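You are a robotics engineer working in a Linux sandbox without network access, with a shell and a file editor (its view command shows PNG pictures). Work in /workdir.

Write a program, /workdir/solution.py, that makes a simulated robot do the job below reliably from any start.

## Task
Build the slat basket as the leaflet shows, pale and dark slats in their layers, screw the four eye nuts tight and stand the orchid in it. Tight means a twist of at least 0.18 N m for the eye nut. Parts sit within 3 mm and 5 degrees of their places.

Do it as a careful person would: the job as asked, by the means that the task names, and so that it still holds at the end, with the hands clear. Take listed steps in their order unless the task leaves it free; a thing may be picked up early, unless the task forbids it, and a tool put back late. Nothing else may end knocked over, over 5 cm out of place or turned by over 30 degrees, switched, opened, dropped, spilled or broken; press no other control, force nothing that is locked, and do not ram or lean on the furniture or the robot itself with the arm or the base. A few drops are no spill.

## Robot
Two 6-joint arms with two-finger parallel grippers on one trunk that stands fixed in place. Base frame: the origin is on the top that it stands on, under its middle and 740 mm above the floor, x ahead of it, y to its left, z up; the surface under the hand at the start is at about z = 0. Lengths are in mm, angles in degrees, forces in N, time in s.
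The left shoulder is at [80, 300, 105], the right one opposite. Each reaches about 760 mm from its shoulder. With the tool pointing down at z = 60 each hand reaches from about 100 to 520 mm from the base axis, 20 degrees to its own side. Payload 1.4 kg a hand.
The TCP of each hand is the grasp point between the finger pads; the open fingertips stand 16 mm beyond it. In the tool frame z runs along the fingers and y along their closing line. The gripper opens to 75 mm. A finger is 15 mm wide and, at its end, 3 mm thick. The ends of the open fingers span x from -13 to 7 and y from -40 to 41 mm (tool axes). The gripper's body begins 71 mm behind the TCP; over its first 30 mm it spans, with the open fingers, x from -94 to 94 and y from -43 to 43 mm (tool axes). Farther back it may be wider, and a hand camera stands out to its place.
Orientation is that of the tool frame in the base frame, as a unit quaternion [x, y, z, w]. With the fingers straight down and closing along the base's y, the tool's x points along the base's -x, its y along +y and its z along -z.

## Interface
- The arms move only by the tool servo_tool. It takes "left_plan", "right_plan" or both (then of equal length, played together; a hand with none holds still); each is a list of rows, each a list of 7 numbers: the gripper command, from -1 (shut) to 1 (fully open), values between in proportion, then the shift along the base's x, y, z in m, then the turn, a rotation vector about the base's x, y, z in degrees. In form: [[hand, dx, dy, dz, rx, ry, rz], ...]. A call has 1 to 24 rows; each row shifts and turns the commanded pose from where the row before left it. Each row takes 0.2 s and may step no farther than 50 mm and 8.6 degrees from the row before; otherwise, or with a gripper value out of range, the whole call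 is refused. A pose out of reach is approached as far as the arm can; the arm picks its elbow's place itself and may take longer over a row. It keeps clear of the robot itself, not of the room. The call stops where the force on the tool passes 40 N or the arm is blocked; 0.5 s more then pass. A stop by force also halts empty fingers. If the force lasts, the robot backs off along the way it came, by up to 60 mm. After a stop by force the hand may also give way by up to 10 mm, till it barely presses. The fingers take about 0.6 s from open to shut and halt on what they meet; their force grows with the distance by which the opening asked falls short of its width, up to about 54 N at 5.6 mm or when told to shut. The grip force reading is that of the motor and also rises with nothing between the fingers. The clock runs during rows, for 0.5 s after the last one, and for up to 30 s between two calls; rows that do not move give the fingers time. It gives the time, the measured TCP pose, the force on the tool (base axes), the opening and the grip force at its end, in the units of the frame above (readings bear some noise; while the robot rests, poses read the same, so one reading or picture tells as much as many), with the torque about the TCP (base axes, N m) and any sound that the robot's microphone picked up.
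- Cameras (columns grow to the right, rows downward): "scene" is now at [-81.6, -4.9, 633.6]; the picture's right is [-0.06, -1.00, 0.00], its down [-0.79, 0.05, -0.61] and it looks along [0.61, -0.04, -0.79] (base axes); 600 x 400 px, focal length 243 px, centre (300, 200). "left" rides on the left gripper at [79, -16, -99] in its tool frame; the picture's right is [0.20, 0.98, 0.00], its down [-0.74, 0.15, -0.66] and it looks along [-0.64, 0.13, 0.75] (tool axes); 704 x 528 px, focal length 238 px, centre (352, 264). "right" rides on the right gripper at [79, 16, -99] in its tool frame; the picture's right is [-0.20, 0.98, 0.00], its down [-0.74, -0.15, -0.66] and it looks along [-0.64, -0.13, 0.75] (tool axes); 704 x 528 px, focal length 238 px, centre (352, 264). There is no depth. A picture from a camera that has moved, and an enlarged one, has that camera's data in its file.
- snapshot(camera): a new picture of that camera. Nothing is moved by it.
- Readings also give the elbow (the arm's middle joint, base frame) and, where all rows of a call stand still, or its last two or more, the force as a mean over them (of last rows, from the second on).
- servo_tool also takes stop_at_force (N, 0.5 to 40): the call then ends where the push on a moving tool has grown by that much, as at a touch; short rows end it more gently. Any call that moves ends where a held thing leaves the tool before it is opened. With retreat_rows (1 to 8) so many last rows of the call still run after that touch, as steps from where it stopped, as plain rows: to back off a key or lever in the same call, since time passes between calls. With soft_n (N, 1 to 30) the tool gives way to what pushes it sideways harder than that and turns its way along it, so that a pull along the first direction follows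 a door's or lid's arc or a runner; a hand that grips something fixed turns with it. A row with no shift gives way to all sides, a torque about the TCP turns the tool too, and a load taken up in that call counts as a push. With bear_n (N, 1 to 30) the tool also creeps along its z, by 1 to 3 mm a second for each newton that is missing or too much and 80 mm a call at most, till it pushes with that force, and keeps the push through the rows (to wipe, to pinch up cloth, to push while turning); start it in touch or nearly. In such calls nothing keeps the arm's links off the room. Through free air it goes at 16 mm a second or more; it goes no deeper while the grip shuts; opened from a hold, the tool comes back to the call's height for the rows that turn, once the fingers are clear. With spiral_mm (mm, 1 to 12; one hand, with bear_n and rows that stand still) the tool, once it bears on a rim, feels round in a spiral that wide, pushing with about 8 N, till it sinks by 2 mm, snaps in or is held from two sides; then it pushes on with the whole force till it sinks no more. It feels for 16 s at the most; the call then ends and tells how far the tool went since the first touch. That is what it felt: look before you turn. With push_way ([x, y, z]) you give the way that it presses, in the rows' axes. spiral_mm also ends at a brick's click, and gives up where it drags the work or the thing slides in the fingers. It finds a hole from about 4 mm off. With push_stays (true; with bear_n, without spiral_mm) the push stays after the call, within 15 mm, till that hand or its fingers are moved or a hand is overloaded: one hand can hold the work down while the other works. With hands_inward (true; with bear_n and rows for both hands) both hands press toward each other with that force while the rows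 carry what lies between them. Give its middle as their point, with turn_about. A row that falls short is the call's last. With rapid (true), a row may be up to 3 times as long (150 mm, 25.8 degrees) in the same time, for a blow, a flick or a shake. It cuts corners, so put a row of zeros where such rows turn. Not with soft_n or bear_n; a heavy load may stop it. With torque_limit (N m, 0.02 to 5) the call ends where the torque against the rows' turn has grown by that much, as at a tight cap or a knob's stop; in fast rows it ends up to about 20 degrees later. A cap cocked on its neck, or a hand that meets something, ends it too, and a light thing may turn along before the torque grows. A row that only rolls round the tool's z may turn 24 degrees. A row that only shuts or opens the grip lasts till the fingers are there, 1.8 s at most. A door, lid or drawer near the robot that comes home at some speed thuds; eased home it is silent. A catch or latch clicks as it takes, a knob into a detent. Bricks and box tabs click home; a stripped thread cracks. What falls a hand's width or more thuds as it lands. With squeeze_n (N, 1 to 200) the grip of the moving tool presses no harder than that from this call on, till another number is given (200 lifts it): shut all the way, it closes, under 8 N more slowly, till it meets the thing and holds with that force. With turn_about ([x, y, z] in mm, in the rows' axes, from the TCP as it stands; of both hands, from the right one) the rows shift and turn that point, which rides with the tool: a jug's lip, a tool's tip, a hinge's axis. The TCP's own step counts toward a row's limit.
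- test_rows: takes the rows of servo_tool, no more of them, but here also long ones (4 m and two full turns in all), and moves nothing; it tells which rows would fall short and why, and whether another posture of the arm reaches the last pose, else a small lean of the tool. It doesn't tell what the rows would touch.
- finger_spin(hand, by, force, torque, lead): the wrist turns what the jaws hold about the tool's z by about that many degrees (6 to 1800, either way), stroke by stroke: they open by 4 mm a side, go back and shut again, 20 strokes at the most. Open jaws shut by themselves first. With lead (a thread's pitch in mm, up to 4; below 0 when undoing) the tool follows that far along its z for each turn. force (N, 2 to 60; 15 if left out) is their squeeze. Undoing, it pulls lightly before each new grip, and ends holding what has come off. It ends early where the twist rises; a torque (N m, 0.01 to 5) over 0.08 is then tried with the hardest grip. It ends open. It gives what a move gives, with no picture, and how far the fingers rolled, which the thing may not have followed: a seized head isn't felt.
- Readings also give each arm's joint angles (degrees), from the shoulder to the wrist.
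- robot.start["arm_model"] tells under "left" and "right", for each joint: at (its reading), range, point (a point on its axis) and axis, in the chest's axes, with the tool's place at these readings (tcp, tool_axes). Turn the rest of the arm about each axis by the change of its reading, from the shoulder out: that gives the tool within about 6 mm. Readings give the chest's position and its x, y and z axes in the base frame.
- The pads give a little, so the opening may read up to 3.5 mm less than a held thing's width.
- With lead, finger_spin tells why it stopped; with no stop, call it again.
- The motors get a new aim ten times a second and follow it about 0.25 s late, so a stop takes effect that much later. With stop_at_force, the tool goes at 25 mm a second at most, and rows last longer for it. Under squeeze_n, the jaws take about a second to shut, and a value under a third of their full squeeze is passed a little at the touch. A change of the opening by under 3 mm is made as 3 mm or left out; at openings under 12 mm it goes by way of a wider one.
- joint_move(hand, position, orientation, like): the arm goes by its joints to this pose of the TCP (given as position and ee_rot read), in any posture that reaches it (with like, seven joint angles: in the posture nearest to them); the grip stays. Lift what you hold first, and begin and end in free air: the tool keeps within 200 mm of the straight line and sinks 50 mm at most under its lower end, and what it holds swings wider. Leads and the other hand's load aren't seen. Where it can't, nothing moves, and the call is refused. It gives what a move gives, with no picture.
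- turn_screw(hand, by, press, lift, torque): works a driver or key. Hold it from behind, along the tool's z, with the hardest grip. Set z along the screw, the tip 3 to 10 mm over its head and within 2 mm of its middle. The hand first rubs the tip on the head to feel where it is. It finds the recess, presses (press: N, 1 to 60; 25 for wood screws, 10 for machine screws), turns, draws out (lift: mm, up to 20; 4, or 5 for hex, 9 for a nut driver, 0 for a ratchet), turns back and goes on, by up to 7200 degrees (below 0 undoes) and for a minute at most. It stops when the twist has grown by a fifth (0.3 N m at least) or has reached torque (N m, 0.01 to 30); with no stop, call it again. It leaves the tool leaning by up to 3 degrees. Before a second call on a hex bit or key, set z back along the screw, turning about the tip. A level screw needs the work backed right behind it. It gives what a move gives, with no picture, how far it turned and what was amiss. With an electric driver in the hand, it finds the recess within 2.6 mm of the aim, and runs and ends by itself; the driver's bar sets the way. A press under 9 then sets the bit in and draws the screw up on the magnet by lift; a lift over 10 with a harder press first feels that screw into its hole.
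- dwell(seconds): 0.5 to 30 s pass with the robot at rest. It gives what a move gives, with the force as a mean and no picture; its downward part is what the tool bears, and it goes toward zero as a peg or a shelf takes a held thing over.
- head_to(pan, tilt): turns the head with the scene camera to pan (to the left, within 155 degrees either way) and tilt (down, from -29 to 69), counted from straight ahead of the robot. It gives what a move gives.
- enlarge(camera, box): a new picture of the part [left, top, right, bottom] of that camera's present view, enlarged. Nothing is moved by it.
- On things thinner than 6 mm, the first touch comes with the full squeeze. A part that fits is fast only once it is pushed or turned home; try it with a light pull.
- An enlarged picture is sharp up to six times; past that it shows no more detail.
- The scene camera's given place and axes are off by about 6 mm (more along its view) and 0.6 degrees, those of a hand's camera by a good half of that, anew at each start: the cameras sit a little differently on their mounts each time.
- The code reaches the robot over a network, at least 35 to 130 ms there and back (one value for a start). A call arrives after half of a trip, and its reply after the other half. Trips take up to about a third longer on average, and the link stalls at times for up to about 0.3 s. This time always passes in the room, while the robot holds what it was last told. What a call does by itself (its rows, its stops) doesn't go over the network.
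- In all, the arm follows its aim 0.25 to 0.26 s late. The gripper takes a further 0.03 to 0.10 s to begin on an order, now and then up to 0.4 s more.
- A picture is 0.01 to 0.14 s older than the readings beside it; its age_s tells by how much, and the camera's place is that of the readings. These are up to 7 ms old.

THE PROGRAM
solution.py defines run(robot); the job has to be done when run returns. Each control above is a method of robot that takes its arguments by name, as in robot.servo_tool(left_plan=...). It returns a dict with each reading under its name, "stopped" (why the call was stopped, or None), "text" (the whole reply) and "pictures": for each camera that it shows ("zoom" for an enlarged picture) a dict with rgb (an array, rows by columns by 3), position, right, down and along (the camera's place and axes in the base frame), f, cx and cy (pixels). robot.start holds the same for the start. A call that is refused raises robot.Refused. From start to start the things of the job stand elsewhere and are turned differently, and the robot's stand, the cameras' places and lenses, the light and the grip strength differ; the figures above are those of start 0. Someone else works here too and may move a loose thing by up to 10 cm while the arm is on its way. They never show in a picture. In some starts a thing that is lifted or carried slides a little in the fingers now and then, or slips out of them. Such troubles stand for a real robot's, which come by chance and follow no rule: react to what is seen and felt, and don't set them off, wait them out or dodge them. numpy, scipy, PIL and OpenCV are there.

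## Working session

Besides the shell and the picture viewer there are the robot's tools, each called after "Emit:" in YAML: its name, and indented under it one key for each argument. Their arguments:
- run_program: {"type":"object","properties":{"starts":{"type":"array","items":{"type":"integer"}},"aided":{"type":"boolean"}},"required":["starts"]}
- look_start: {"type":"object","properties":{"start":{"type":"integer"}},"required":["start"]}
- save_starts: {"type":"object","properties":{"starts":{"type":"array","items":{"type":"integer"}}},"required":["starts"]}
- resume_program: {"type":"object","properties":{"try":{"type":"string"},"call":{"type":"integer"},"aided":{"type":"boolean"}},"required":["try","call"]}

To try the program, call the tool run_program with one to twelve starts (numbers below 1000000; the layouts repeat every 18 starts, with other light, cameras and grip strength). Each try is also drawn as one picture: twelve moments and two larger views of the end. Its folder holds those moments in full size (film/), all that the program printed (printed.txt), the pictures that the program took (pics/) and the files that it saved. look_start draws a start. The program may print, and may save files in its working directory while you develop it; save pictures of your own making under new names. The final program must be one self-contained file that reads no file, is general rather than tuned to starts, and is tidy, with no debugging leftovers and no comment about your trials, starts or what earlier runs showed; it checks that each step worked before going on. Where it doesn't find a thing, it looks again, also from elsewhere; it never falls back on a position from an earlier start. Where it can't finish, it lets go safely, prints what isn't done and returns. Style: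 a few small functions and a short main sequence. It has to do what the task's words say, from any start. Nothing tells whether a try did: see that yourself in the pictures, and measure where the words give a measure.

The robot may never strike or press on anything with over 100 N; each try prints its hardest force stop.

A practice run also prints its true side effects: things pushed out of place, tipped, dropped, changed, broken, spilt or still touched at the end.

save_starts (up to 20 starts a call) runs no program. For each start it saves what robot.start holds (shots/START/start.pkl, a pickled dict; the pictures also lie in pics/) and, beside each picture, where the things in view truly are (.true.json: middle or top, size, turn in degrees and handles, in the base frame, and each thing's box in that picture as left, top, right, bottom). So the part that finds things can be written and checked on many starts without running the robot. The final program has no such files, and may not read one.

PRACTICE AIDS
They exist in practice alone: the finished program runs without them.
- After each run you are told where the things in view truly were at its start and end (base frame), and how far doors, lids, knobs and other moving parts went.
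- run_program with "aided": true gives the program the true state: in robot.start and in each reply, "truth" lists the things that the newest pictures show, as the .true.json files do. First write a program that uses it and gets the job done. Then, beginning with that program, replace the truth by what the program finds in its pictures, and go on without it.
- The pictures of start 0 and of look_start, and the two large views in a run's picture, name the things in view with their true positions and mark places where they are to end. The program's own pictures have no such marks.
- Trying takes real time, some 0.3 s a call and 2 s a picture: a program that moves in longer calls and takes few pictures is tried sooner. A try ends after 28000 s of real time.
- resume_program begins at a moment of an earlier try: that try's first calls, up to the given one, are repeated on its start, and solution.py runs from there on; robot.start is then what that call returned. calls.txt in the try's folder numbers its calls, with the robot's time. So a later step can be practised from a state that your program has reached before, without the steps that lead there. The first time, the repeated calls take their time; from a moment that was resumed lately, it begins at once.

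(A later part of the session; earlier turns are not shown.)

```bash
cd /workdir/dev; cat src/70_handling.py
```

```text
# ---------------------------------------------------------------- grips and where to use them

FLAT_SLAT, SLAT_ON_ITS_SIDE = 17.2, 13.5  # widths as the jaws read them


class Grip:
    """A way to hold a thing: the tool's pose in the thing's frame, the jaws' openings and what speaks against it.

    The tool may come off that pose by a skew; the thing then squares up as the jaws shut.
    askew is the pose, off the one it settles in, in which the thing is let go."""

    def __init__(self, tool, opening, width, cost, skew=pose(), askew=pose()):
        self.tool, self.opening, self.width, self.cost, self.skew, self.askew = tool, opening, width, cost, skew, askew


def pinching(point, yaw, tilt):
    """The tool's pose with the fingertips' lowest edge at this point."""
    R = pointing(yaw, tilt)
    return pose(R, point - R @ [FINGER[0, 2 if tilt > 0 else 1], 0, TIP])


def slat_grips():
    """Across the slat. For more reach the hand comes leaning, or turned so that the slat swings round on the bench."""
    for along, tilt in grid((0, -20, 20, -40, 40, -58, 58, -72, 76), (0, 8, 14, 20, 26, 32, 40)):
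        cost = (along / 40) ** 2 + abs(tilt - 20) / 15
        for lean, (height, opening, more) in itertools.product((0, -7, 7, -14, 14), ((-3.5, 36, 0), (-3.5, 28, 0.7), (2.5, 28, 3.5))):
            yield Grip(pinching((along, 0, height), 0, tilt), opening, FLAT_SLAT, cost + more + abs(lean) / 4,
                       pose(rx(lean * DEG), (0, 0, abs(lean) * DEG * opening / 2)))
        for swing in (-20, 20, -35, 35) * int(tilt >= 20 and abs(along) < 60):
            yield Grip(pinching((along, 0, -3.5), 0, tilt), 36 + abs(swing) / 2, FLAT_SLAT, cost + 1 + abs(swing) / 20,
                       level(along, 0, 0, swing * DEG) @ shift(-along))


def tipping_grips():
    """By the upper half of a slat that lies on its side. It is let go on an edge, rolled so far that it falls flat."""
    for along, tilt, side in grid((0, -20, 20, -40, 40, -58, 58), (0, 8, 14, 20, 26, 32), (1, -1)):
        askew = shift(0, -side * SLAT[4], 3 - SLAT[5]) @ pose(rx(-side * 55 * DEG)) @ shift(0, -side * SLAT[5], SLAT[5])
        yield Grip(pinching((along, 0, 2), 0, tilt), 24, SLAT_ON_ITS_SIDE, (along / 40) ** 2 + tilt / 20, askew=askew)


def toward_foot(kind, point, tilt):
    """The tool's two poses on a lying thing when it is tilted toward the thing's foot. Tilting back stands that up."""
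    return [inv(kind.rest) @ shift(*point) @ pinching((0, 0, 0), 90 - 90 * way, way * tilt) for way in (1, -1)]


def flat_nut_grips():
    """Across the ring. The nut is let go nearly upright, on the rim of its foot."""
    for tilt, back, (opening, cost) in itertools.product((45, 40), (45, 40), ((46, 0), (38, 1))):
        for tool in toward_foot(FLAT_NUT, (1, 0, 1), tilt):
            side, left_over = np.sign(tool[1, 2]), (102 - tilt - back) * DEG
            rim = shift(0, side * COLLAR, NUT_FOOT)
            yield Grip(tool, opening, 27.0, cost + (90 - tilt - back) / 4, askew=rim @ pose(rx(-side * left_over)) @ inv(rim))


def righting_grips(kind, point, opening, width):
    return [Grip(tool, opening, width, abs(tilt - 37) / 8) for tilt in (32, 37, 42) for tool in toward_foot(kind, point, tilt)]


def lying_grips(kind, holds):
    """Grips that leave a lying thing as it lies. A hold is a point for the fingertips, a yaw, a lean, a width and a cost."""
    for (point, yaw, lean, width, cost), half, tilt, (room, more) in itertools.product(
            holds, (0, 180), (10, 18, 25, 32, 40, 46), ((19, 0), (10, 1))):
        frame = level(*point, (yaw + half) * DEG) @ shift(z=6) @ pose(rx(lean * DEG)) @ shift(z=abs(lean) / 8 - 6)
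        yield Grip(inv(kind.rest) @ frame @ pinching((tilt / 8 - 5, 0, 0), 0, tilt), width + room, width, cost + more + tilt / 40)


def upright_nut_grips():
    """By the faces of the ring; a quarter turn on, the same grip takes the ring by its edges."""
    for tilt in (20, 24, 28, 32, 35):
        yield Grip(pinching((-2, 0, -6), 0, tilt), 22, 5.4, abs(tilt - 26) / 8)


def pot_grips(yaws, tilts):
    """With the fingers' ends on the pot's rim. Only a hand that comes in flat can take it across the fan of leaves."""
    for yaw, tilt in grid(yaws, tilts):
        tool = pose(pointing(yaw, tilt), (0, 0, POT_HEIGHT - 3)) @ shift(1, 0, -7)
        yield Grip(tool, 66, 50.5, abs(tilt - 30) / 15 + min((yaw / 28) ** 2, 2))


def cheapest_first(*grips):
    return sorted(itertools.chain(*grips), key=lambda grip: grip.cost)


BY_RING = [((0, 0, 1), yaw, 0, 27.0, abs(yaw) / 30) for yaw in (0, -15, 15, -30, 30)]
BY_COLLAR = [((20, 0, 3), yaw, lean, 18.0, 1 + abs(yaw) / 15 + abs(lean) / 15)
             for yaw in (0, -12, 12) for lean in (0, -10, 10, -20, 20)]
BY_ENDS = [((6, 0, 1), 90 + yaw, 0, 39.5, 2.5 + abs(yaw) / 15) for yaw in (0, -15, 15)]
BY_POT = [((-35, 0, 12 + abs(lean) / 5), 0, lean, 46.5, abs(lean) / 15) for lean in (0, -12, 12, -22, 22)]
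GRIPS = {**dict.fromkeys(SLATS.values(), cheapest_first(slat_grips())),
         FLAT_NUT: cheapest_first(flat_nut_grips()),
         EDGEWISE_NUT: cheapest_first(righting_grips(EDGEWISE_NUT, (-2, 0, 6), 28, 5.4)),
         UPRIGHT_NUT: cheapest_first(upright_nut_grips()),
         ORCHID: cheapest_first(pot_grips(range(-36, 37, 9), (22, 26, 30, 35, 42, 50))),
         FALLEN_ORCHID: cheapest_first(righting_grips(FALLEN_ORCHID, (-66, 0, 13), 68, 50.5))}
RELAY_GRIPS = {**GRIPS,  # for a move from one spot of the bench to another
               FLAT_NUT: cheapest_first(lying_grips(FLAT_NUT, BY_RING + BY_COLLAR + BY_ENDS)),
               EDGEWISE_NUT: cheapest_first(lying_grips(EDGEWISE_NUT, [((-2, 0, 7), 0, 0, 5.4, 0), *BY_COLLAR, *BY_ENDS])),
               ORCHID: cheapest_first(GRIPS[ORCHID], pot_grips(range(-90, 90, 10), [57])),
               FALLEN_ORCHID: cheapest_first(lying_grips(FALLEN_ORCHID, BY_POT))}


def strain(slack, ample, least):
    """A cost that grows as a margin shrinks from ample to the least that will do."""
    return np.inf if slack < least else 3 * max((ample - slack) / (ample - least), 0) ** 2


class Way:
    """How the hand comes to a spot: the thing's turn there, and the tool's poses at the way's top and at its end."""

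    def __init__(self, cost=np.inf, turn=None, top=None, end=None):
        self.cost, self.turn, self.top, self.end = cost, turn, top, end


class Spot:
    """Where a thing lies or is to go. The hand comes in from rise above; the thing may be let go drop above it."""

    def __init__(self, kind, T, thing=None, rise=None, slant=None, drop=0, cost=0.0):
        self.kind, self.pose, self.thing, self.drop, self.cost = kind, T, thing, drop, cost
        self.rise = rise or (40.0 if kind.tone in SLATS else 60.0)
        self.slant = (6.0 if kind.name == ORCHID.name else 0.6) if slant is None else slant
        self.known, self.solids = {}, {}

    def above(self, T):
        """The top of the way in that ends at the tool pose T."""
        return shift(*self.rise * unit(AXES[2] - self.slant * T[:3, 2])) @ T

    def clearance(self, site, arm, T, opening, load=None):
        if arm not in self.solids:
            self.solids[arm] = site.obstacles(arm, self.thing, parked=True)
        return site.gaps(arm, arm.ik(T), opening, self.solids[arm], load).min()

    def ways(self, site, arm, grip):
        swung = (self.kind, inv(grip.tool)) if self.thing and heading(grip.skew) else None
        for turn in (pose(), level(0, 0, 0, np.pi)):
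            T = self.pose @ turn @ (grip.skew if self.thing else grip.askew) @ grip.tool
            q, top = arm.ik(T), self.above(T)
            cost = self.cost + strain(min(arm.leeway(q), arm.leeway(arm.ik(top))), 14, 2) + 0.1 * q[5] ** 2
            for drop in range(0, self.drop + 1, 5) if cost < np.inf else ():
                end = shift(z=drop) @ T
                gap = self.clearance(site, arm, end, grip.opening, swung)
                if gap > 1.5:
                    gap = min(gap, self.clearance(site, arm, between(end, top, 0.5), grip.opening),
                              self.clearance(site, arm, top, OPEN if self.thing else grip.opening) - 3)
                    yield Way(cost + drop / 10 + strain(gap, 8, 1.5), turn, top, end)

    def way(self, site, arm, grip):
        """The best way in with this grip."""
        if (arm, grip) not in self.known:
            ways = list(self.ways(site, arm, grip))
            for way, (other, q) in itertools.product(ways, site.shunned):
                way.cost += (other is arm) * 2 * np.exp(-np.sum((arm.ik(way.end) - q) ** 2) / (25 * DEG) ** 2)
            self.known[arm, grip] = min(ways, key=lambda way: way.cost, default=Way())
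        return self.known[arm, grip]


class Move:
    """A thing's passage in one grip from a source to a target, and the hand's ways to these."""

    def __init__(self, site, arm, grip, source, target):
        self.arm, self.grip, self.source, self.target = arm, grip, source, target
        self.take, self.give = source.way(site, arm, grip), target.way(site, arm, grip)
        self.cost = grip.cost + self.take.cost + self.give.cost


def best_move(site, grips, sources, targets, limit):
    """The cheapest way under this limit to take a thing from one of the sources to one of the targets, if any."""
    best = None
    for grip, arm, source, target in itertools.product(grips, site.arms, sources, targets):
        cost = grip.cost
        if cost >= limit:
            break
        for spot in (source, target) if len(sources) < len(targets) else (target, source):
            near = cost + spot.cost < limit and np.linalg.norm(spot.pose[:2, 3] - arm.foot[:2]) < 720
            cost += spot.way(site, arm, grip).cost if near else np.inf
        if cost < limit:
            best, limit = Move(site, arm, grip, source, target), cost - 0.3
    return best


def free_spots(site, kind, yaws):
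    """Clear places on the bench for a thing, those first that the builder reaches best."""
    arm, solids, spots = site.builder, site.obstacles(site.builder, parked=True), []
    for azimuth, radius, yaw in grid(range(-90, 91, 8), range(220, 441, 30), yaws):
        T = level(*arm.foot[:2], 0, azimuth * DEG) @ level(radius, 0, 0, yaw * DEG) @ kind.rest
        skin = apply(T, kind.skin[::len(kind.skin) // 60 + 1])
        gap = min(distances(solids, balls(skin, 0)).min(), site.room_at(skin).min() - 40)
        if gap > 14 and skin[:, 0].min() > 70 and site.on_bench(skin):
            cost = abs(radius - 320) / 100 + abs(yaw) / 60 + abs(azimuth) / 100 + strain(gap, 35, 14) / 2
            spots.append(Spot(kind, T, cost=cost))
    return sorted(spots, key=lambda spot: spot.cost)


def spot_of(thing, cost=0.0):
    return Spot(thing.kind, thing.pose, thing, cost=cost)


def onward(spot):
    """A free spot as it will be with its thing on it."""
    return spot_of(Thing(spot.kind, spot.pose))


def handy(site, thing, limit, **changes):
    """Whether a thing could be gripped at a cost under the limit if the site were changed like this."""
    site, spot = copy.copy(site), spot_of(thing)
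    vars(site).update(changes)
    return any(spot.way(site, arm, grip).cost < limit - grip.cost
               for grip in RELAY_GRIPS[thing.kind] if grip.cost < limit for arm in site.arms)


def move_away(site, thing, suits, limit):
    """A move of a thing to a free spot where it suits."""
    spots = (spot for spot in free_spots(site, thing.kind, range(-180, 180, 30)) if suits(onward(spot).thing))
    return best_move(site, RELAY_GRIPS[thing.kind], [spot_of(thing)], list(itertools.islice(spots, 200)), limit)


def unblock(site, things):
    """A move that takes away what keeps the hands off one of these things, or hides the bench round it."""
    for thing, other in itertools.product(things, site.things):
        rest, near = [t for t in site.things if t is not other], 0 < apart(other.pose, thing.pose) < 260
        if near and (other.kind is ORCHID or handy(site, thing, 8, things=rest)):
            move = move_away(site, other, lambda moved: apart(moved.pose, thing.pose) > 260, 14)
            if move:
                return move
    return None


def relay(site, kind, sources, targets, limit):
    """A move to a spot from where a target can be reached under the limit, or else to a handier spot."""
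    best, others = None, []
    for yaw in (0, -30, 30, -60, 60, -100, 100, -140, 140, 180):
        spots = free_spots(site, kind, [yaw])
        for radius in (1, 40, 60, 80, 100):
            move = best_move(site, RELAY_GRIPS[kind], sources, spots, best.cost - 0.3 if best else 14)
            if not move or best_move(site, GRIPS[kind], [onward(move.target)], targets, limit):
                best = move or best
                break
            others.append(move)
            spots = [spot for spot in spots if apart(spot.pose, move.target.pose) > radius]
    return best or best_move(site, GRIPS[kind], sources, targets, 16) or min(others, key=lambda m: m.cost, default=None)


def ideal_cost(site, kind, targets):
    """The cost of a move to the best target from a spot where the thing lies perfectly."""
    ideal = np.inf
    for grip, arm, target in itertools.product(GRIPS[kind], site.arms, targets[:8]):
        if grip.cost < ideal:
            ideal = min(ideal, grip.cost + target.way(site, arm, grip).cost)
    if ideal == np.inf:
        raise Mishap(f"the {kind.name}'s place is out of reach")
    return ideal


def standing_spots(site, lying, kind, targets):
    """Free spots where a lying thing can be stood up, and from where it can well be taken to one of the targets."""
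    limit = ideal_cost(site, kind, targets) + 1.5
    spots = (spot for spot in free_spots(site, kind, (-15, 15, -40, 40))
             if any(spot.way(site, arm, grip).cost < 8 for arm in site.arms[::-1] for grip in GRIPS[lying])
             and best_move(site, GRIPS[kind], [onward(spot)], targets, limit))
    return list(itertools.islice(spots, 40))


def tip_over(site, thing):
    """A move that lays a slat flat which lies on its side."""
    spots = [Spot(spot.kind, spot.pose, slant=6.0) for spot in free_spots(site, thing.kind, (60, 90, 120))]
    return best_move(site, cheapest_first(tipping_grips()), [spot_of(thing)], spots, 14)


def plan(site, wanted, targets):
    """The next move toward bringing a thing of this kind to a target. One that lies the wrong way is stood up first."""
    things = [thing for thing in site.things if thing.kind.name == wanted.name]
    things.sort(key=lambda t: t.failures - 2 * (t.kind is wanted) + apart(t.pose, shift(*site.builder.foot)) / 1000)
    for thing in things:
        if thing.on_its_side and (move := tip_over(site, thing)):
            return move
    for kind in dict.fromkeys(thing.kind for thing in things):
        goals = targets if kind is wanted else standing_spots(site, kind, wanted, targets)
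        sources = [spot_of(t, k / 10 + t.failures) for k, t in enumerate(t for t in things if t.kind is kind)]
        ideal = ideal_cost(site, kind, goals)
        move = best_move(site, GRIPS[kind], sources, goals, ideal + 3) or relay(site, kind, sources, goals, ideal + 2.7)
        if move:
            return move
    move = unblock(site, things)
    if not move:
        raise Mishap(f"no {wanted.name} can be gripped" if things else f"no {wanted.name} was found")
    return move


# ---------------------------------------------------------------- picking up and putting down

def refresh(site, view, centre):
    """Bring the list of loose things up to date from a close view. Gives the known things that it showed well."""
    found, shown = merged(site.sightings(view, KINDS, centre, 170)), []
    say("  seen", [(DEV.name(t.kind), t.pose[:2, 3].round().tolist(), round(float(t.score), 2)) for t in found])  #DBG
    for old in site.things:
        for new in [t for t in found if t.kind.name == old.kind.name and t.clashes(old)][:1]:
            found.remove(new)
            if new.score > min(old.score, WELL_SEEN) or old.is_gone(view):
                old.kind, old.pose, old.score = new.kind, new.pose, max(new.score, old.score)
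                shown.append(old)
    site.list_things(found + [thing for thing in site.things if thing in shown or not thing.is_gone(view)])
    return shown


def confirm(site, move):
    """Look at the thing from just above. Gives the move for what was seen, if it still holds.

    A thing that has shown poorly from several sides is taken to be where it was seen best."""
    arm, thing, site.move = move.arm, move.source.thing, move
    park(site, site.other(arm))
    if arm.opening < OPEN:
        arm.set_jaws(OPEN)
    travel(site, arm, arm.ik(move.take.top))
    view = arm.look()
    shown = thing in refresh(site, view, thing.pose[:2, 3])
    if thing in site.things and thing.kind is move.source.kind and (shown or thing.failures >= 1):
        thing.pose = thing.kind.closely(view, thing.pose) if shown else thing.pose
        say(" confirm", shown, thing.score, thing.pose[:3, 3] - move.source.pose[:3, 3], thing.pose[2, 3])  #DBG
        move, here = Move(site, arm, move.grip, spot_of(thing), move.target), arm.where()
        if move.cost < np.inf and apart(move.take.top, here) < 25 and turned(move.take.top, here) < 25 * DEG:
            return move
    thing.failures += 0.5
    site.shun(arm, site.move.take)
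    return None


def measure_held(arm):
    """Find how the held thing sits in the hand."""
    kind, seat = arm.held
    T = arm.where()
    fit = kind.in_hand(arm.look(apply(T @ seat, corners(kind.box)), 25), T @ seat)
    say(" held", round(fit.share, 2), fit.count, twist(inv(T @ seat) @ fit.pose) / [1, 1, 1, DEG, DEG, DEG])  #DBG
    if fit.share > 0.5:
        arm.held = kind, inv(T) @ fit.pose


def pick_up(site, move):
    """Take the thing and lift it. Tells whether it is in the hand."""
    arm, grip, thing, top, T = move.arm, move.grip, move.source.thing, move.take.top, move.take.end
    arm.set_jaws(grip.opening)
    arm.arrive(between(top, T, 0.55), 1.5, tries=3)
    off = arm.settle(T, 4.0)
    width = arm.set_jaws(0.0) if np.linalg.norm(off) < 4 else 0.0
    say(" pick", arm.hand, off, width)  #DBG
    if abs(width - grip.width) > 2.2:
        thing.failures, thing.score = thing.failures + 1, POORLY_SEEN
        thing.on_its_side = thing.kind.tone in SLATS and abs(width - SLAT_ON_ITS_SIDE) < 1.5
        site.shun(arm, move.take)
        arm.set_jaws(grip.opening)
        arm.straight(top, 6.0)
        return False
    site.things.remove(thing)
    site.move, arm.held, arm.held_width = move, (thing.kind, shift(*-off @ T[:3, :3] * [1, 0, 1]) @ inv(grip.tool)), width
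    arm.follow([arm.ik(shift(z=8) @ T), arm.ik(top)], [3, 7])
    if thing.kind in AS_BUILT and not thing.on_its_side:
        measure_held(arm)
    return True


def carry(site, move):
    """Take the held thing to the top of its way in, and see whether it has slid in the fingers."""
    travel(site, move.arm, move.arm.ik(move.give.top))
    measure_held(move.arm)


def let_go(arm, opening, away):
    arm.held = None
    arm.set_jaws(opening)
    arm.straight(away, 7.0)


def put_down(site, move, spot, way):
    """Set the held thing down on a spot of the bench."""
    arm = move.arm
    T = way.end @ inv(move.grip.tool) @ inv(arm.held[1])
    travel(site, arm, arm.ik(way.top))
    arm.arrive(between(way.top, T, 0.6), 1.5, tries=2)
    if np.linalg.norm(arm.settle(T, 3.0)) > BLOCKED and spot is not move.source:
        raise Mishap(f"something lies where the {spot.kind.name} was to be put")
    site.things.append(Thing(spot.kind, spot.pose, WELL_SEEN))
    let_go(arm, move.grip.opening, way.top)


def shift_aside(site, move):
    """Carry out a move to a spot of the bench, if the thing is where it was and can be gripped."""
    move = confirm(site, move)
    if move and pick_up(site, move):
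        put_down(site, move, move.target, move.give)


def fetch(site, kind, targets):
    """Get a thing of this kind into a hand, in a grip that suits one of the targets; gives that move."""
    for _ in range(14):
        move = plan(site, kind, targets)
        say("move", DEV.name(move.source.kind), move.arm.hand, move.cost, move.source.pose[:2, 3], move.target.pose[:3, 3], twist(move.grip.tool)[[0, 2]], np.arccos(-move.take.end[2, 2]) / DEG, move.grip.width, move.target in targets)  #DBG
        if move.target not in targets:
            shift_aside(site, move)
        elif (move := confirm(site, move)) and pick_up(site, move):
            return move
    raise Mishap(f"no {kind.name} could be fetched")
```

```bash
cd /workdir/dev; cat src/80_basket.py src/82_nuts.py src/85_orchid.py src/90_main.py
```

```text
# ---------------------------------------------------------------- the slats

LAYERS = (PALE, PALE, DARK, DARK, PALE, PALE, DARK)
SEARCH = np.r_[np.zeros((2, 2)), grid((2.2, -2.2), [0]), grid([0], (2, -2)), grid((2.2, -2.2), (2, -2)), circle(4.5, 0, 8)[:, :2]]


def slat_places():
    """The slats' kinds and poses in the jig's frame, from the bottom up."""
    for layer, tone in enumerate(LAYERS):
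        for side in (1, -1):
            yield SLATS[tone], level(0, 0, FLOOR_TOP + PITCH_OF_LAYERS * (layer - 0.5), -layer % 2 * np.pi / 2) @ shift(y=-side * ROD_PLACE)


FINISHED = [*slat_places(), *((UPRIGHT_NUT, shift(*rod) @ level(0, 0, 17, a)) for rod in RODS for a in (0, np.pi / 2))]


def make_room(site):
    """Move out what the basket is going to wall in, as far as it can be gripped by now."""
    def stays_free(thing):
        return handy(site, thing, 3.5, built=FINISHED, things=[])

    for thing in [t for t in site.things if apart(t.pose, site.jig) < 280 and t.failures < 4 and not t.stays_free]:
        thing.stays_free = stays_free(thing)
        if thing in site.things and not thing.stays_free:
            move = move_away(site, thing, stays_free, 7 + len(site.built))
            say("walled in", thing.kind.name, thing.pose[:2, 3], move and (move.arm.hand, move.cost, move.target.pose[:2, 3], move.grip.width))  #DBG
            if move:
                shift_aside(site, move)


def sight_basket(site, arm):
    """Where the basket stands for this arm in its present posture; it has some play in the jig."""
    view = arm.look()
    site.hide_robot(view, arm)
    if arm.held:
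        view.hide(apply(arm.where() @ arm.held[1], arm.held[0].skin), 3)
    upright, leaning = (Fit(view, site.jig, site.jig_edges, spread(4, turns), (14, 10, 6, 4, 3, 2))
                        for turns in ([0.25, 0.25, 0.6], 1.5))
    jig = leaning if leaning.share > upright.share + 0.1 else upright
    basket = Fit(view, jig.pose, site.basket_edges, spread([1.5, 1.5, 0.3], [0.1, 0.1, 0.6]), (4, 3, 2))
    say(" sight", jig.share, jig.count, twist(inv(site.jig) @ jig.pose) / [1, 1, 1, DEG, DEG, DEG], basket.share, basket.count, twist(inv(jig.pose) @ basket.pose) / [1, 1, 1, DEG, DEG, DEG])  #DBG
    if max(jig.share, basket.share) < 0.2:
        raise Mishap("the basket does not show in its place")
    return site.jig if jig.share < 0.5 else jig.pose if basket.share < 0.5 else basket.pose


def thread_slat(site, arm, place):
    """Bring the held slat's holes onto the rods. Gives the tool's pose for the slat in its place."""
    def tool(height):
        return sighted @ shift(z=height + SLAT[5] - place[2, 3]) @ inv(seat)

    seat, sighted = arm.held[1], sight_basket(site, arm) @ place
    arm.arrive(tool(ROD_TOP + 6), 2.0, apply(seat, HOLES), 2)
    for aside in SEARCH:
        seat, sighted = arm.held[1], sight_basket(site, arm) @ place @ shift(*aside)
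        arm.arrive(tool(ROD_TOP + 5), 1.0, apply(seat, HOLES), 5)
        arm.straight(tool(ROD_TOP - 14), 1.5)
        lag = arm.where()[2, 3] - tool(ROD_TOP - 14)[2, 3]
        say(" probe", aside, lag, arm.value("contact_force"), (apply(arm.where() @ seat, HOLES) - apply(tool(ROD_TOP - 14) @ seat, HOLES)).ravel())  #DBG
        measure_held(arm)
        if lag < 5 and turned(seat, arm.held[1]) < 4 * DEG:
            return tool(place[2, 3] - SLAT[5])
        arm.straight(tool(ROD_TOP + 9), 4.0)
        measure_held(arm)
    raise Mishap("a slat would not go onto the rods")


def lay_slat(site, kind, place):
    make_room(site)
    spot = Spot(kind, site.jig @ place, rise=ROD_TOP + SLAT[5] + 16 - place[2, 3], slant=0, drop=30)
    move = fetch(site, kind, [spot])
    arm, way = move.arm, move.give
    drop = way.end[2, 3] - (spot.pose @ way.turn @ move.grip.tool)[2, 3]
    carry(site, move)
    seated = shift(z=drop) @ thread_slat(site, arm, place @ way.turn)
    if seated[2, 3] < arm.where()[2, 3]:
        arm.straight(seated, 5.0, stop_at_force=20)
    say(" down", drop, arm.where()[:3, 3] - seated[:3, 3], arm.value("contact_force"))  #DBG
    if arm.where()[2, 3] > seated[2, 3] + 9:
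        raise Mishap("a slat stuck on its way down the rods")
    site.built.append((kind, place))
    let_go(arm, move.grip.opening, shift(z=way.top[2, 3] - seated[2, 3]) @ seated)


# ---------------------------------------------------------------- the eye nuts

STROKE, PITCH, WIDE = 90.0, 1.0, 42.0  # degrees a stroke, mm a turn, and the opening that swings clear of the ring
RESISTS, TIGHT, AMPLY_TIGHT = 0.12, 0.32, 0.45  # N m beyond the reading of a free nut; the ring's edges slip at the last
FEELING = np.r_[np.zeros((1, 3)), circle(1.8, 0, 6), np.zeros((1, 3)), circle(3.4, 0, 10), circle(1.8, 0, 5), circle(5, 0, 14)]


class RodTop(Spot):
    """A nut's place on top of a rod, about which the hand has to swing to and fro."""

    def __init__(self, T):
        super().__init__(UPRIGHT_NUT, shift(*T[:3, 3]) @ UPRIGHT_NUT.rest)

    def ways(self, site, arm, grip):
        for aside in (0, -10, 10, -20, 20):
            turn = level(0, 0, 0, (azimuth_of(arm, self.pose[:3, 3]) + aside + STROKE / 2) * DEG)
            end = self.pose @ turn @ grip.tool
            swing = [self.pose @ turn @ level(0, 0, -10, -angle * DEG) @ grip.tool for angle in range(0, 101, 20)]
            cost = abs(aside) / 30 + strain(min(arm.leeway(arm.ik(T)) for T in (*swing, shift(z=20) @ end)), 14, 2)
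            if cost < np.inf:
                cost += strain(min(self.clearance(site, arm, T, WIDE) for T in swing), 12, 3)
                yield Way(cost, turn, shift(z=20) @ end, end)


def feel_onto(site, arm, rod, turn):
    """Touch the rod's tip with the held nut here and there, till it sinks over the tip. Gives the nut's pose then.

    The first touch is wide of the hole. Where the nut slides out between the fingers, later ones end higher."""
    def touch(aside):
        over = shift(*apply(sight_basket(site, arm), rod) + aside) @ UPRIGHT_NUT.rest @ turn @ inv(seat)
        arm.arrive(shift(z=6) @ over, 0.6, foot, 5)
        arm.straight(shift(z=-10) @ over, 1.5)
        arm.follow([arm.ik(over @ seat @ level(0, 0, -11, angle * DEG) @ inv(seat)) for angle in (4, -4, 0)], 10)
        say("  touch", aside, apply(arm.where(), foot) - apply(over, foot), arm.value("contact_force"))  #DBG
        return apply(arm.where(), foot)[0, 2]

    seat = arm.held[1]
    foot = apply(seat, [[0, 0, NUT_FOOT]])
    on_tip = touch(apply(turn, [0, 5.5, 0]))
    for aside in FEELING:
        arm.straight(shift(z=14) @ arm.where(), 4.0)
        height = touch(apply(turn, aside))
        if 2.6 < on_tip - height < 5.2:
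            measure_held(arm)
            return shift(*(arm.where() @ arm.held[1])[:3, 3]) @ turn
        on_tip = max(on_tip, height)
    raise Mishap("an eye nut would not go onto its rod")


class Wrench:
    """A hand that turns a nut clockwise by strokes. angle is the hand's within a stroke, total the nut's."""

    def __init__(self, arm, grip, start):
        self.arm, self.grip, self.start = arm, grip, start
        self.angle = self.total = 0.0
        self.quarters, self.idle, self.seated = 0, [], False

    def tool(self, angle, press=0.0):
        return self.start @ level(0, 0, -PITCH * self.total / 360 - press, -angle * DEG) @ self.grip.tool

    def swing(self, angle, press=0.0, **options):
        angles = np.linspace(self.angle, angle, int(abs(angle - self.angle) / 7.5) + 2)[1:]
        self.angle = angle
        joints = [self.arm.motor_joints(self.arm.ik(self.tool(each, press))) for each in angles]
        return self.arm.play(joints + joints[-1:], **options)

    def reached(self):
        """The angle that the hand has really got to."""
        return -heading(inv(self.start) @ self.arm.where() @ inv(self.grip.tool)) / DEG

    def twist(self):
        return self.arm.value("ft_torque")[2] - np.median(self.idle or [0.07])

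    def tighten(self):
        """Go on by small steps to the stroke's end, or till the nut is tight. Tells whether it is."""
        on_edges, twists = self.quarters % 2, [0.0, 0.0, 0.0]
        while np.mean(twists[-3:]) < (TIGHT if on_edges else AMPLY_TIGHT) and self.angle < STROKE + 8:
            self.swing(self.angle + 5)
            twists.append(self.twist())
            say("   step", self.angle, self.reached(), self.twist(), self.arm.value("contact_force"), self.arm.value("ft_torque"), float(self.arm.value("width")), self.arm.reply.get("sound"))  #DBG
            if on_edges and self.arm.value("width") < 25.8 and max(twists) > 2 * RESISTS:
                return True
        return np.mean(twists[-3:]) >= TIGHT

    def stroke(self):
        """Turn the nut as far as the hand goes; the first stroke presses it into the thread. Tells whether it is tight."""
        begin, stop = self.angle, self.swing(STROKE, 4.0 * (self.quarters == 0), torque_limit=2 * RESISTS)
        say("  stroke", self.quarters, begin, self.reached(), self.arm.where()[:3, 3] - self.tool(self.reached())[:3, 3], self.arm.value("contact_force"), self.arm.value("ft_torque"), float(self.arm.value("width")), bool(stop))  #DBG
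        self.seated = bool(stop) or self.twist() > RESISTS
        if stop:
            self.angle = self.reached()
        if not self.seated:
            self.idle.append(self.arm.value("ft_torque")[2])
        tight = self.seated and self.tighten()
        self.angle = self.reached()
        self.total += self.angle - begin
        return tight

    def regrip(self):
        """Let go, swing a quarter turn back and take hold again, by turns on the ring's edges and on its faces.

        A nut that resists has lagged behind the fingers."""
        self.arm.set_jaws(WIDE, rows=1)
        self.swing(self.angle - STROKE - 5 * self.seated)
        self.arm.make_up(0.4)
        self.quarters += 1
        if abs(self.arm.set_jaws(0.0, rows=1) - (5.4, 27.0)[self.quarters % 2]) > 3:
            raise Mishap("the hand lost its hold on an eye nut")

    def nut(self):
        return self.tool(self.angle) @ inv(self.grip.tool) @ level(0, 0, 0, self.quarters * np.pi / 2)


def fit_nut(site, rod):
    move = fetch(site, UPRIGHT_NUT, [RodTop(site.jig @ shift(*rod))])
    arm = move.arm
    carry(site, move)
    if (move.grip.tool @ arm.held[1])[2, 3] < -6:
        raise Mishap("an eye nut has slid out too far to be turned")
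    wrench = Wrench(arm, move.grip, feel_onto(site, arm, rod, move.give.turn))
    arm.held = None
    while not wrench.stroke():
        if wrench.quarters > 40:
            raise Mishap("an eye nut does not come tight")
        wrench.regrip()
    say(" tight", wrench.total, wrench.twist())  #DBG
    site.built.append((UPRIGHT_NUT, inv(site.jig) @ wrench.nut()))
    arm.aim = arm.read()
    let_go(arm, WIDE, shift(z=35) @ wrench.tool(wrench.angle))


# ---------------------------------------------------------------- the orchid

def stand_orchid(site):
    """Stand it in the middle of the basket, if it can be done with the leaves across the floor's slats."""
    def tool(height):
        return basket @ shift(z=height) @ place @ way.turn @ inv(arm.held[1])

    move = fetch(site, ORCHID, [Spot(ORCHID, site.jig @ level(0, 0, FLOOR_TOP, yaw * DEG), rise=145, slant=0, cost=7 * (yaw != 90))
                                for yaw in (90, 60, 120, 30, 150, 0)])
    arm, way, place = move.arm, move.give, inv(site.jig) @ move.target.pose
    carry(site, move)
    basket = sight_basket(site, arm)
    arm.arrive(tool(115), 2.0, tries=2)
    arm.straight(tool(25), 6.0, stop_at_force=20)
    basket, foot = sight_basket(site, arm), apply(arm.held[1], [[0, 0, 0]])
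    arm.arrive(tool(6), 0.8, foot, 5)
    arm.straight(tool(-1), 1.5)
    say(" orchid", apply(inv(basket) @ arm.where(), foot), arm.value("contact_force"))  #DBG
    let_go(arm, OPEN, tool(10) @ shift(z=-75))
    leaves_shown = ORCHID.by_leaves(arm.look(), basket @ place)[1]
    say(" stands", leaves_shown)  #DBG
    if leaves_shown < 0.25:
        raise Mishap("the orchid does not stand in the basket")
    site.built.append((ORCHID, place))


# ---------------------------------------------------------------- the job

def get_bearings(site):
    for arm in site.arms:
        park(site, site.other(arm))
        find_jig(site, arm)
        calibrate(site, arm)
    survey(site)


def back_off(site, arm):
    """Go straight up till the hand and its load are above the rods, or away from the bench as after a pick."""
    T = arm.where()
    lowest = apply(T @ arm.held[1], corners(arm.held[0].box))[:, 2].min() if arm.held else T[2, 3] - TIP
    if site.jig is not None and np.abs(inv(site.jig) @ T)[:2, 3].max() < 115:
        goal = shift(z=max(ROD_TOP + 45 - lowest, 0)) @ T
    elif site.move and site.move.arm is arm and lowest < (ORCHID_HEIGHT if site.move.source.kind is ORCHID else 40):
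        goal = site.move.source.above(T)
    else:
        return
    arm.play(arm.paced(arm.line_to(goal), 5.0))


def free_hand(site, arm):
    """Back off, and put back what the hand still holds, or look for what it has lost."""
    lost = None
    if arm.has_lost_load():
        kind, T, arm.held = arm.held[0], arm.where() @ arm.held[1], None
        lost = Thing(kind, level(*T[:2, 3], 0, heading(T @ inv(kind.rest))) @ kind.rest, 0.0)
        site.things.append(lost)
    if not arm.held and arm.opening == 0:
        arm.set_jaws(max(site.move.grip.opening, arm.value("width") + 14))
    back_off(site, arm)
    if arm.held:
        put_down(site, site.move, site.move.source, site.move.take)
    elif lost:
        refresh(site, arm.look(), lost.pose[:2, 3])


def free_hands(site):
    for arm in sorted(site.arms, key=lambda arm: not arm.held):
        free_hand(site, arm)


def recover(site, tried):
    """Free the hands, note the move that gave trouble, and look over the bench where something is missing."""
    free_hands(site)
    if site.move:
        site.shun(site.move.arm, site.move.take, site.move.give)
        for thing in site.things:
            thing.failures += apart(thing.pose, site.move.source.pose) < 25
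    if site.bench.any() and (tried > 1 or sum(t.score >= WELL_SEEN for t in site.things) < sum(map(site.unused, STOCK))):
        survey(site, site.dice.uniform(-10, 10))


def attempt(site, step, *args):
    """Do a step, and where it goes wrong, set things right and do it again."""
    done, site.shunned = len(site.built), []
    for tried in range(8):
        try:
            if tried:
                recover(site, tried)
            return step(site, *args) if len(site.built) == done else None
        except (Mishap, site.robot.Refused) as mishap:
            trouble = mishap
            print(f"Trouble: {trouble}")
            say("TROUBLE", trouble, traceback.format_exc()); DEV.save(site, "trouble")  #DBG
    raise Mishap(trouble)


def job():
    return [("raise the hands", raise_hands),
            ("look over the bench", get_bearings),
            *((f"lay slat {k + 1}", lay_slat, *slat) for k, slat in enumerate(slat_places())),
            *((f"screw on eye nut {k + 1}", fit_nut, rod) for k, rod in enumerate(RODS)),
            ("stand the orchid in the basket", stand_orchid)]


def stand_clear(site):
    free_hands(site)
    for arm in site.arms:
        park(site, arm)


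def work(site, steps):
    try:
        while steps:
            attempt(site, *steps[0][1:])
            say("DONE", steps[0][0]); DEV.save(site, str(20 - len(steps)))  #DBG
            steps.pop(0)
    except Mishap as mishap:
        print(f"Gave up, as {mishap}. Not done: " + "; ".join(step[0] for step in steps))
    try:
        stand_clear(site)
    except (Mishap, site.robot.Refused) as mishap:
        print(f"The arms are not parked, as {mishap}")


def run(robot):
    robot = DEV.wrap(robot)  #DBG
    work(Site(robot), job())
```

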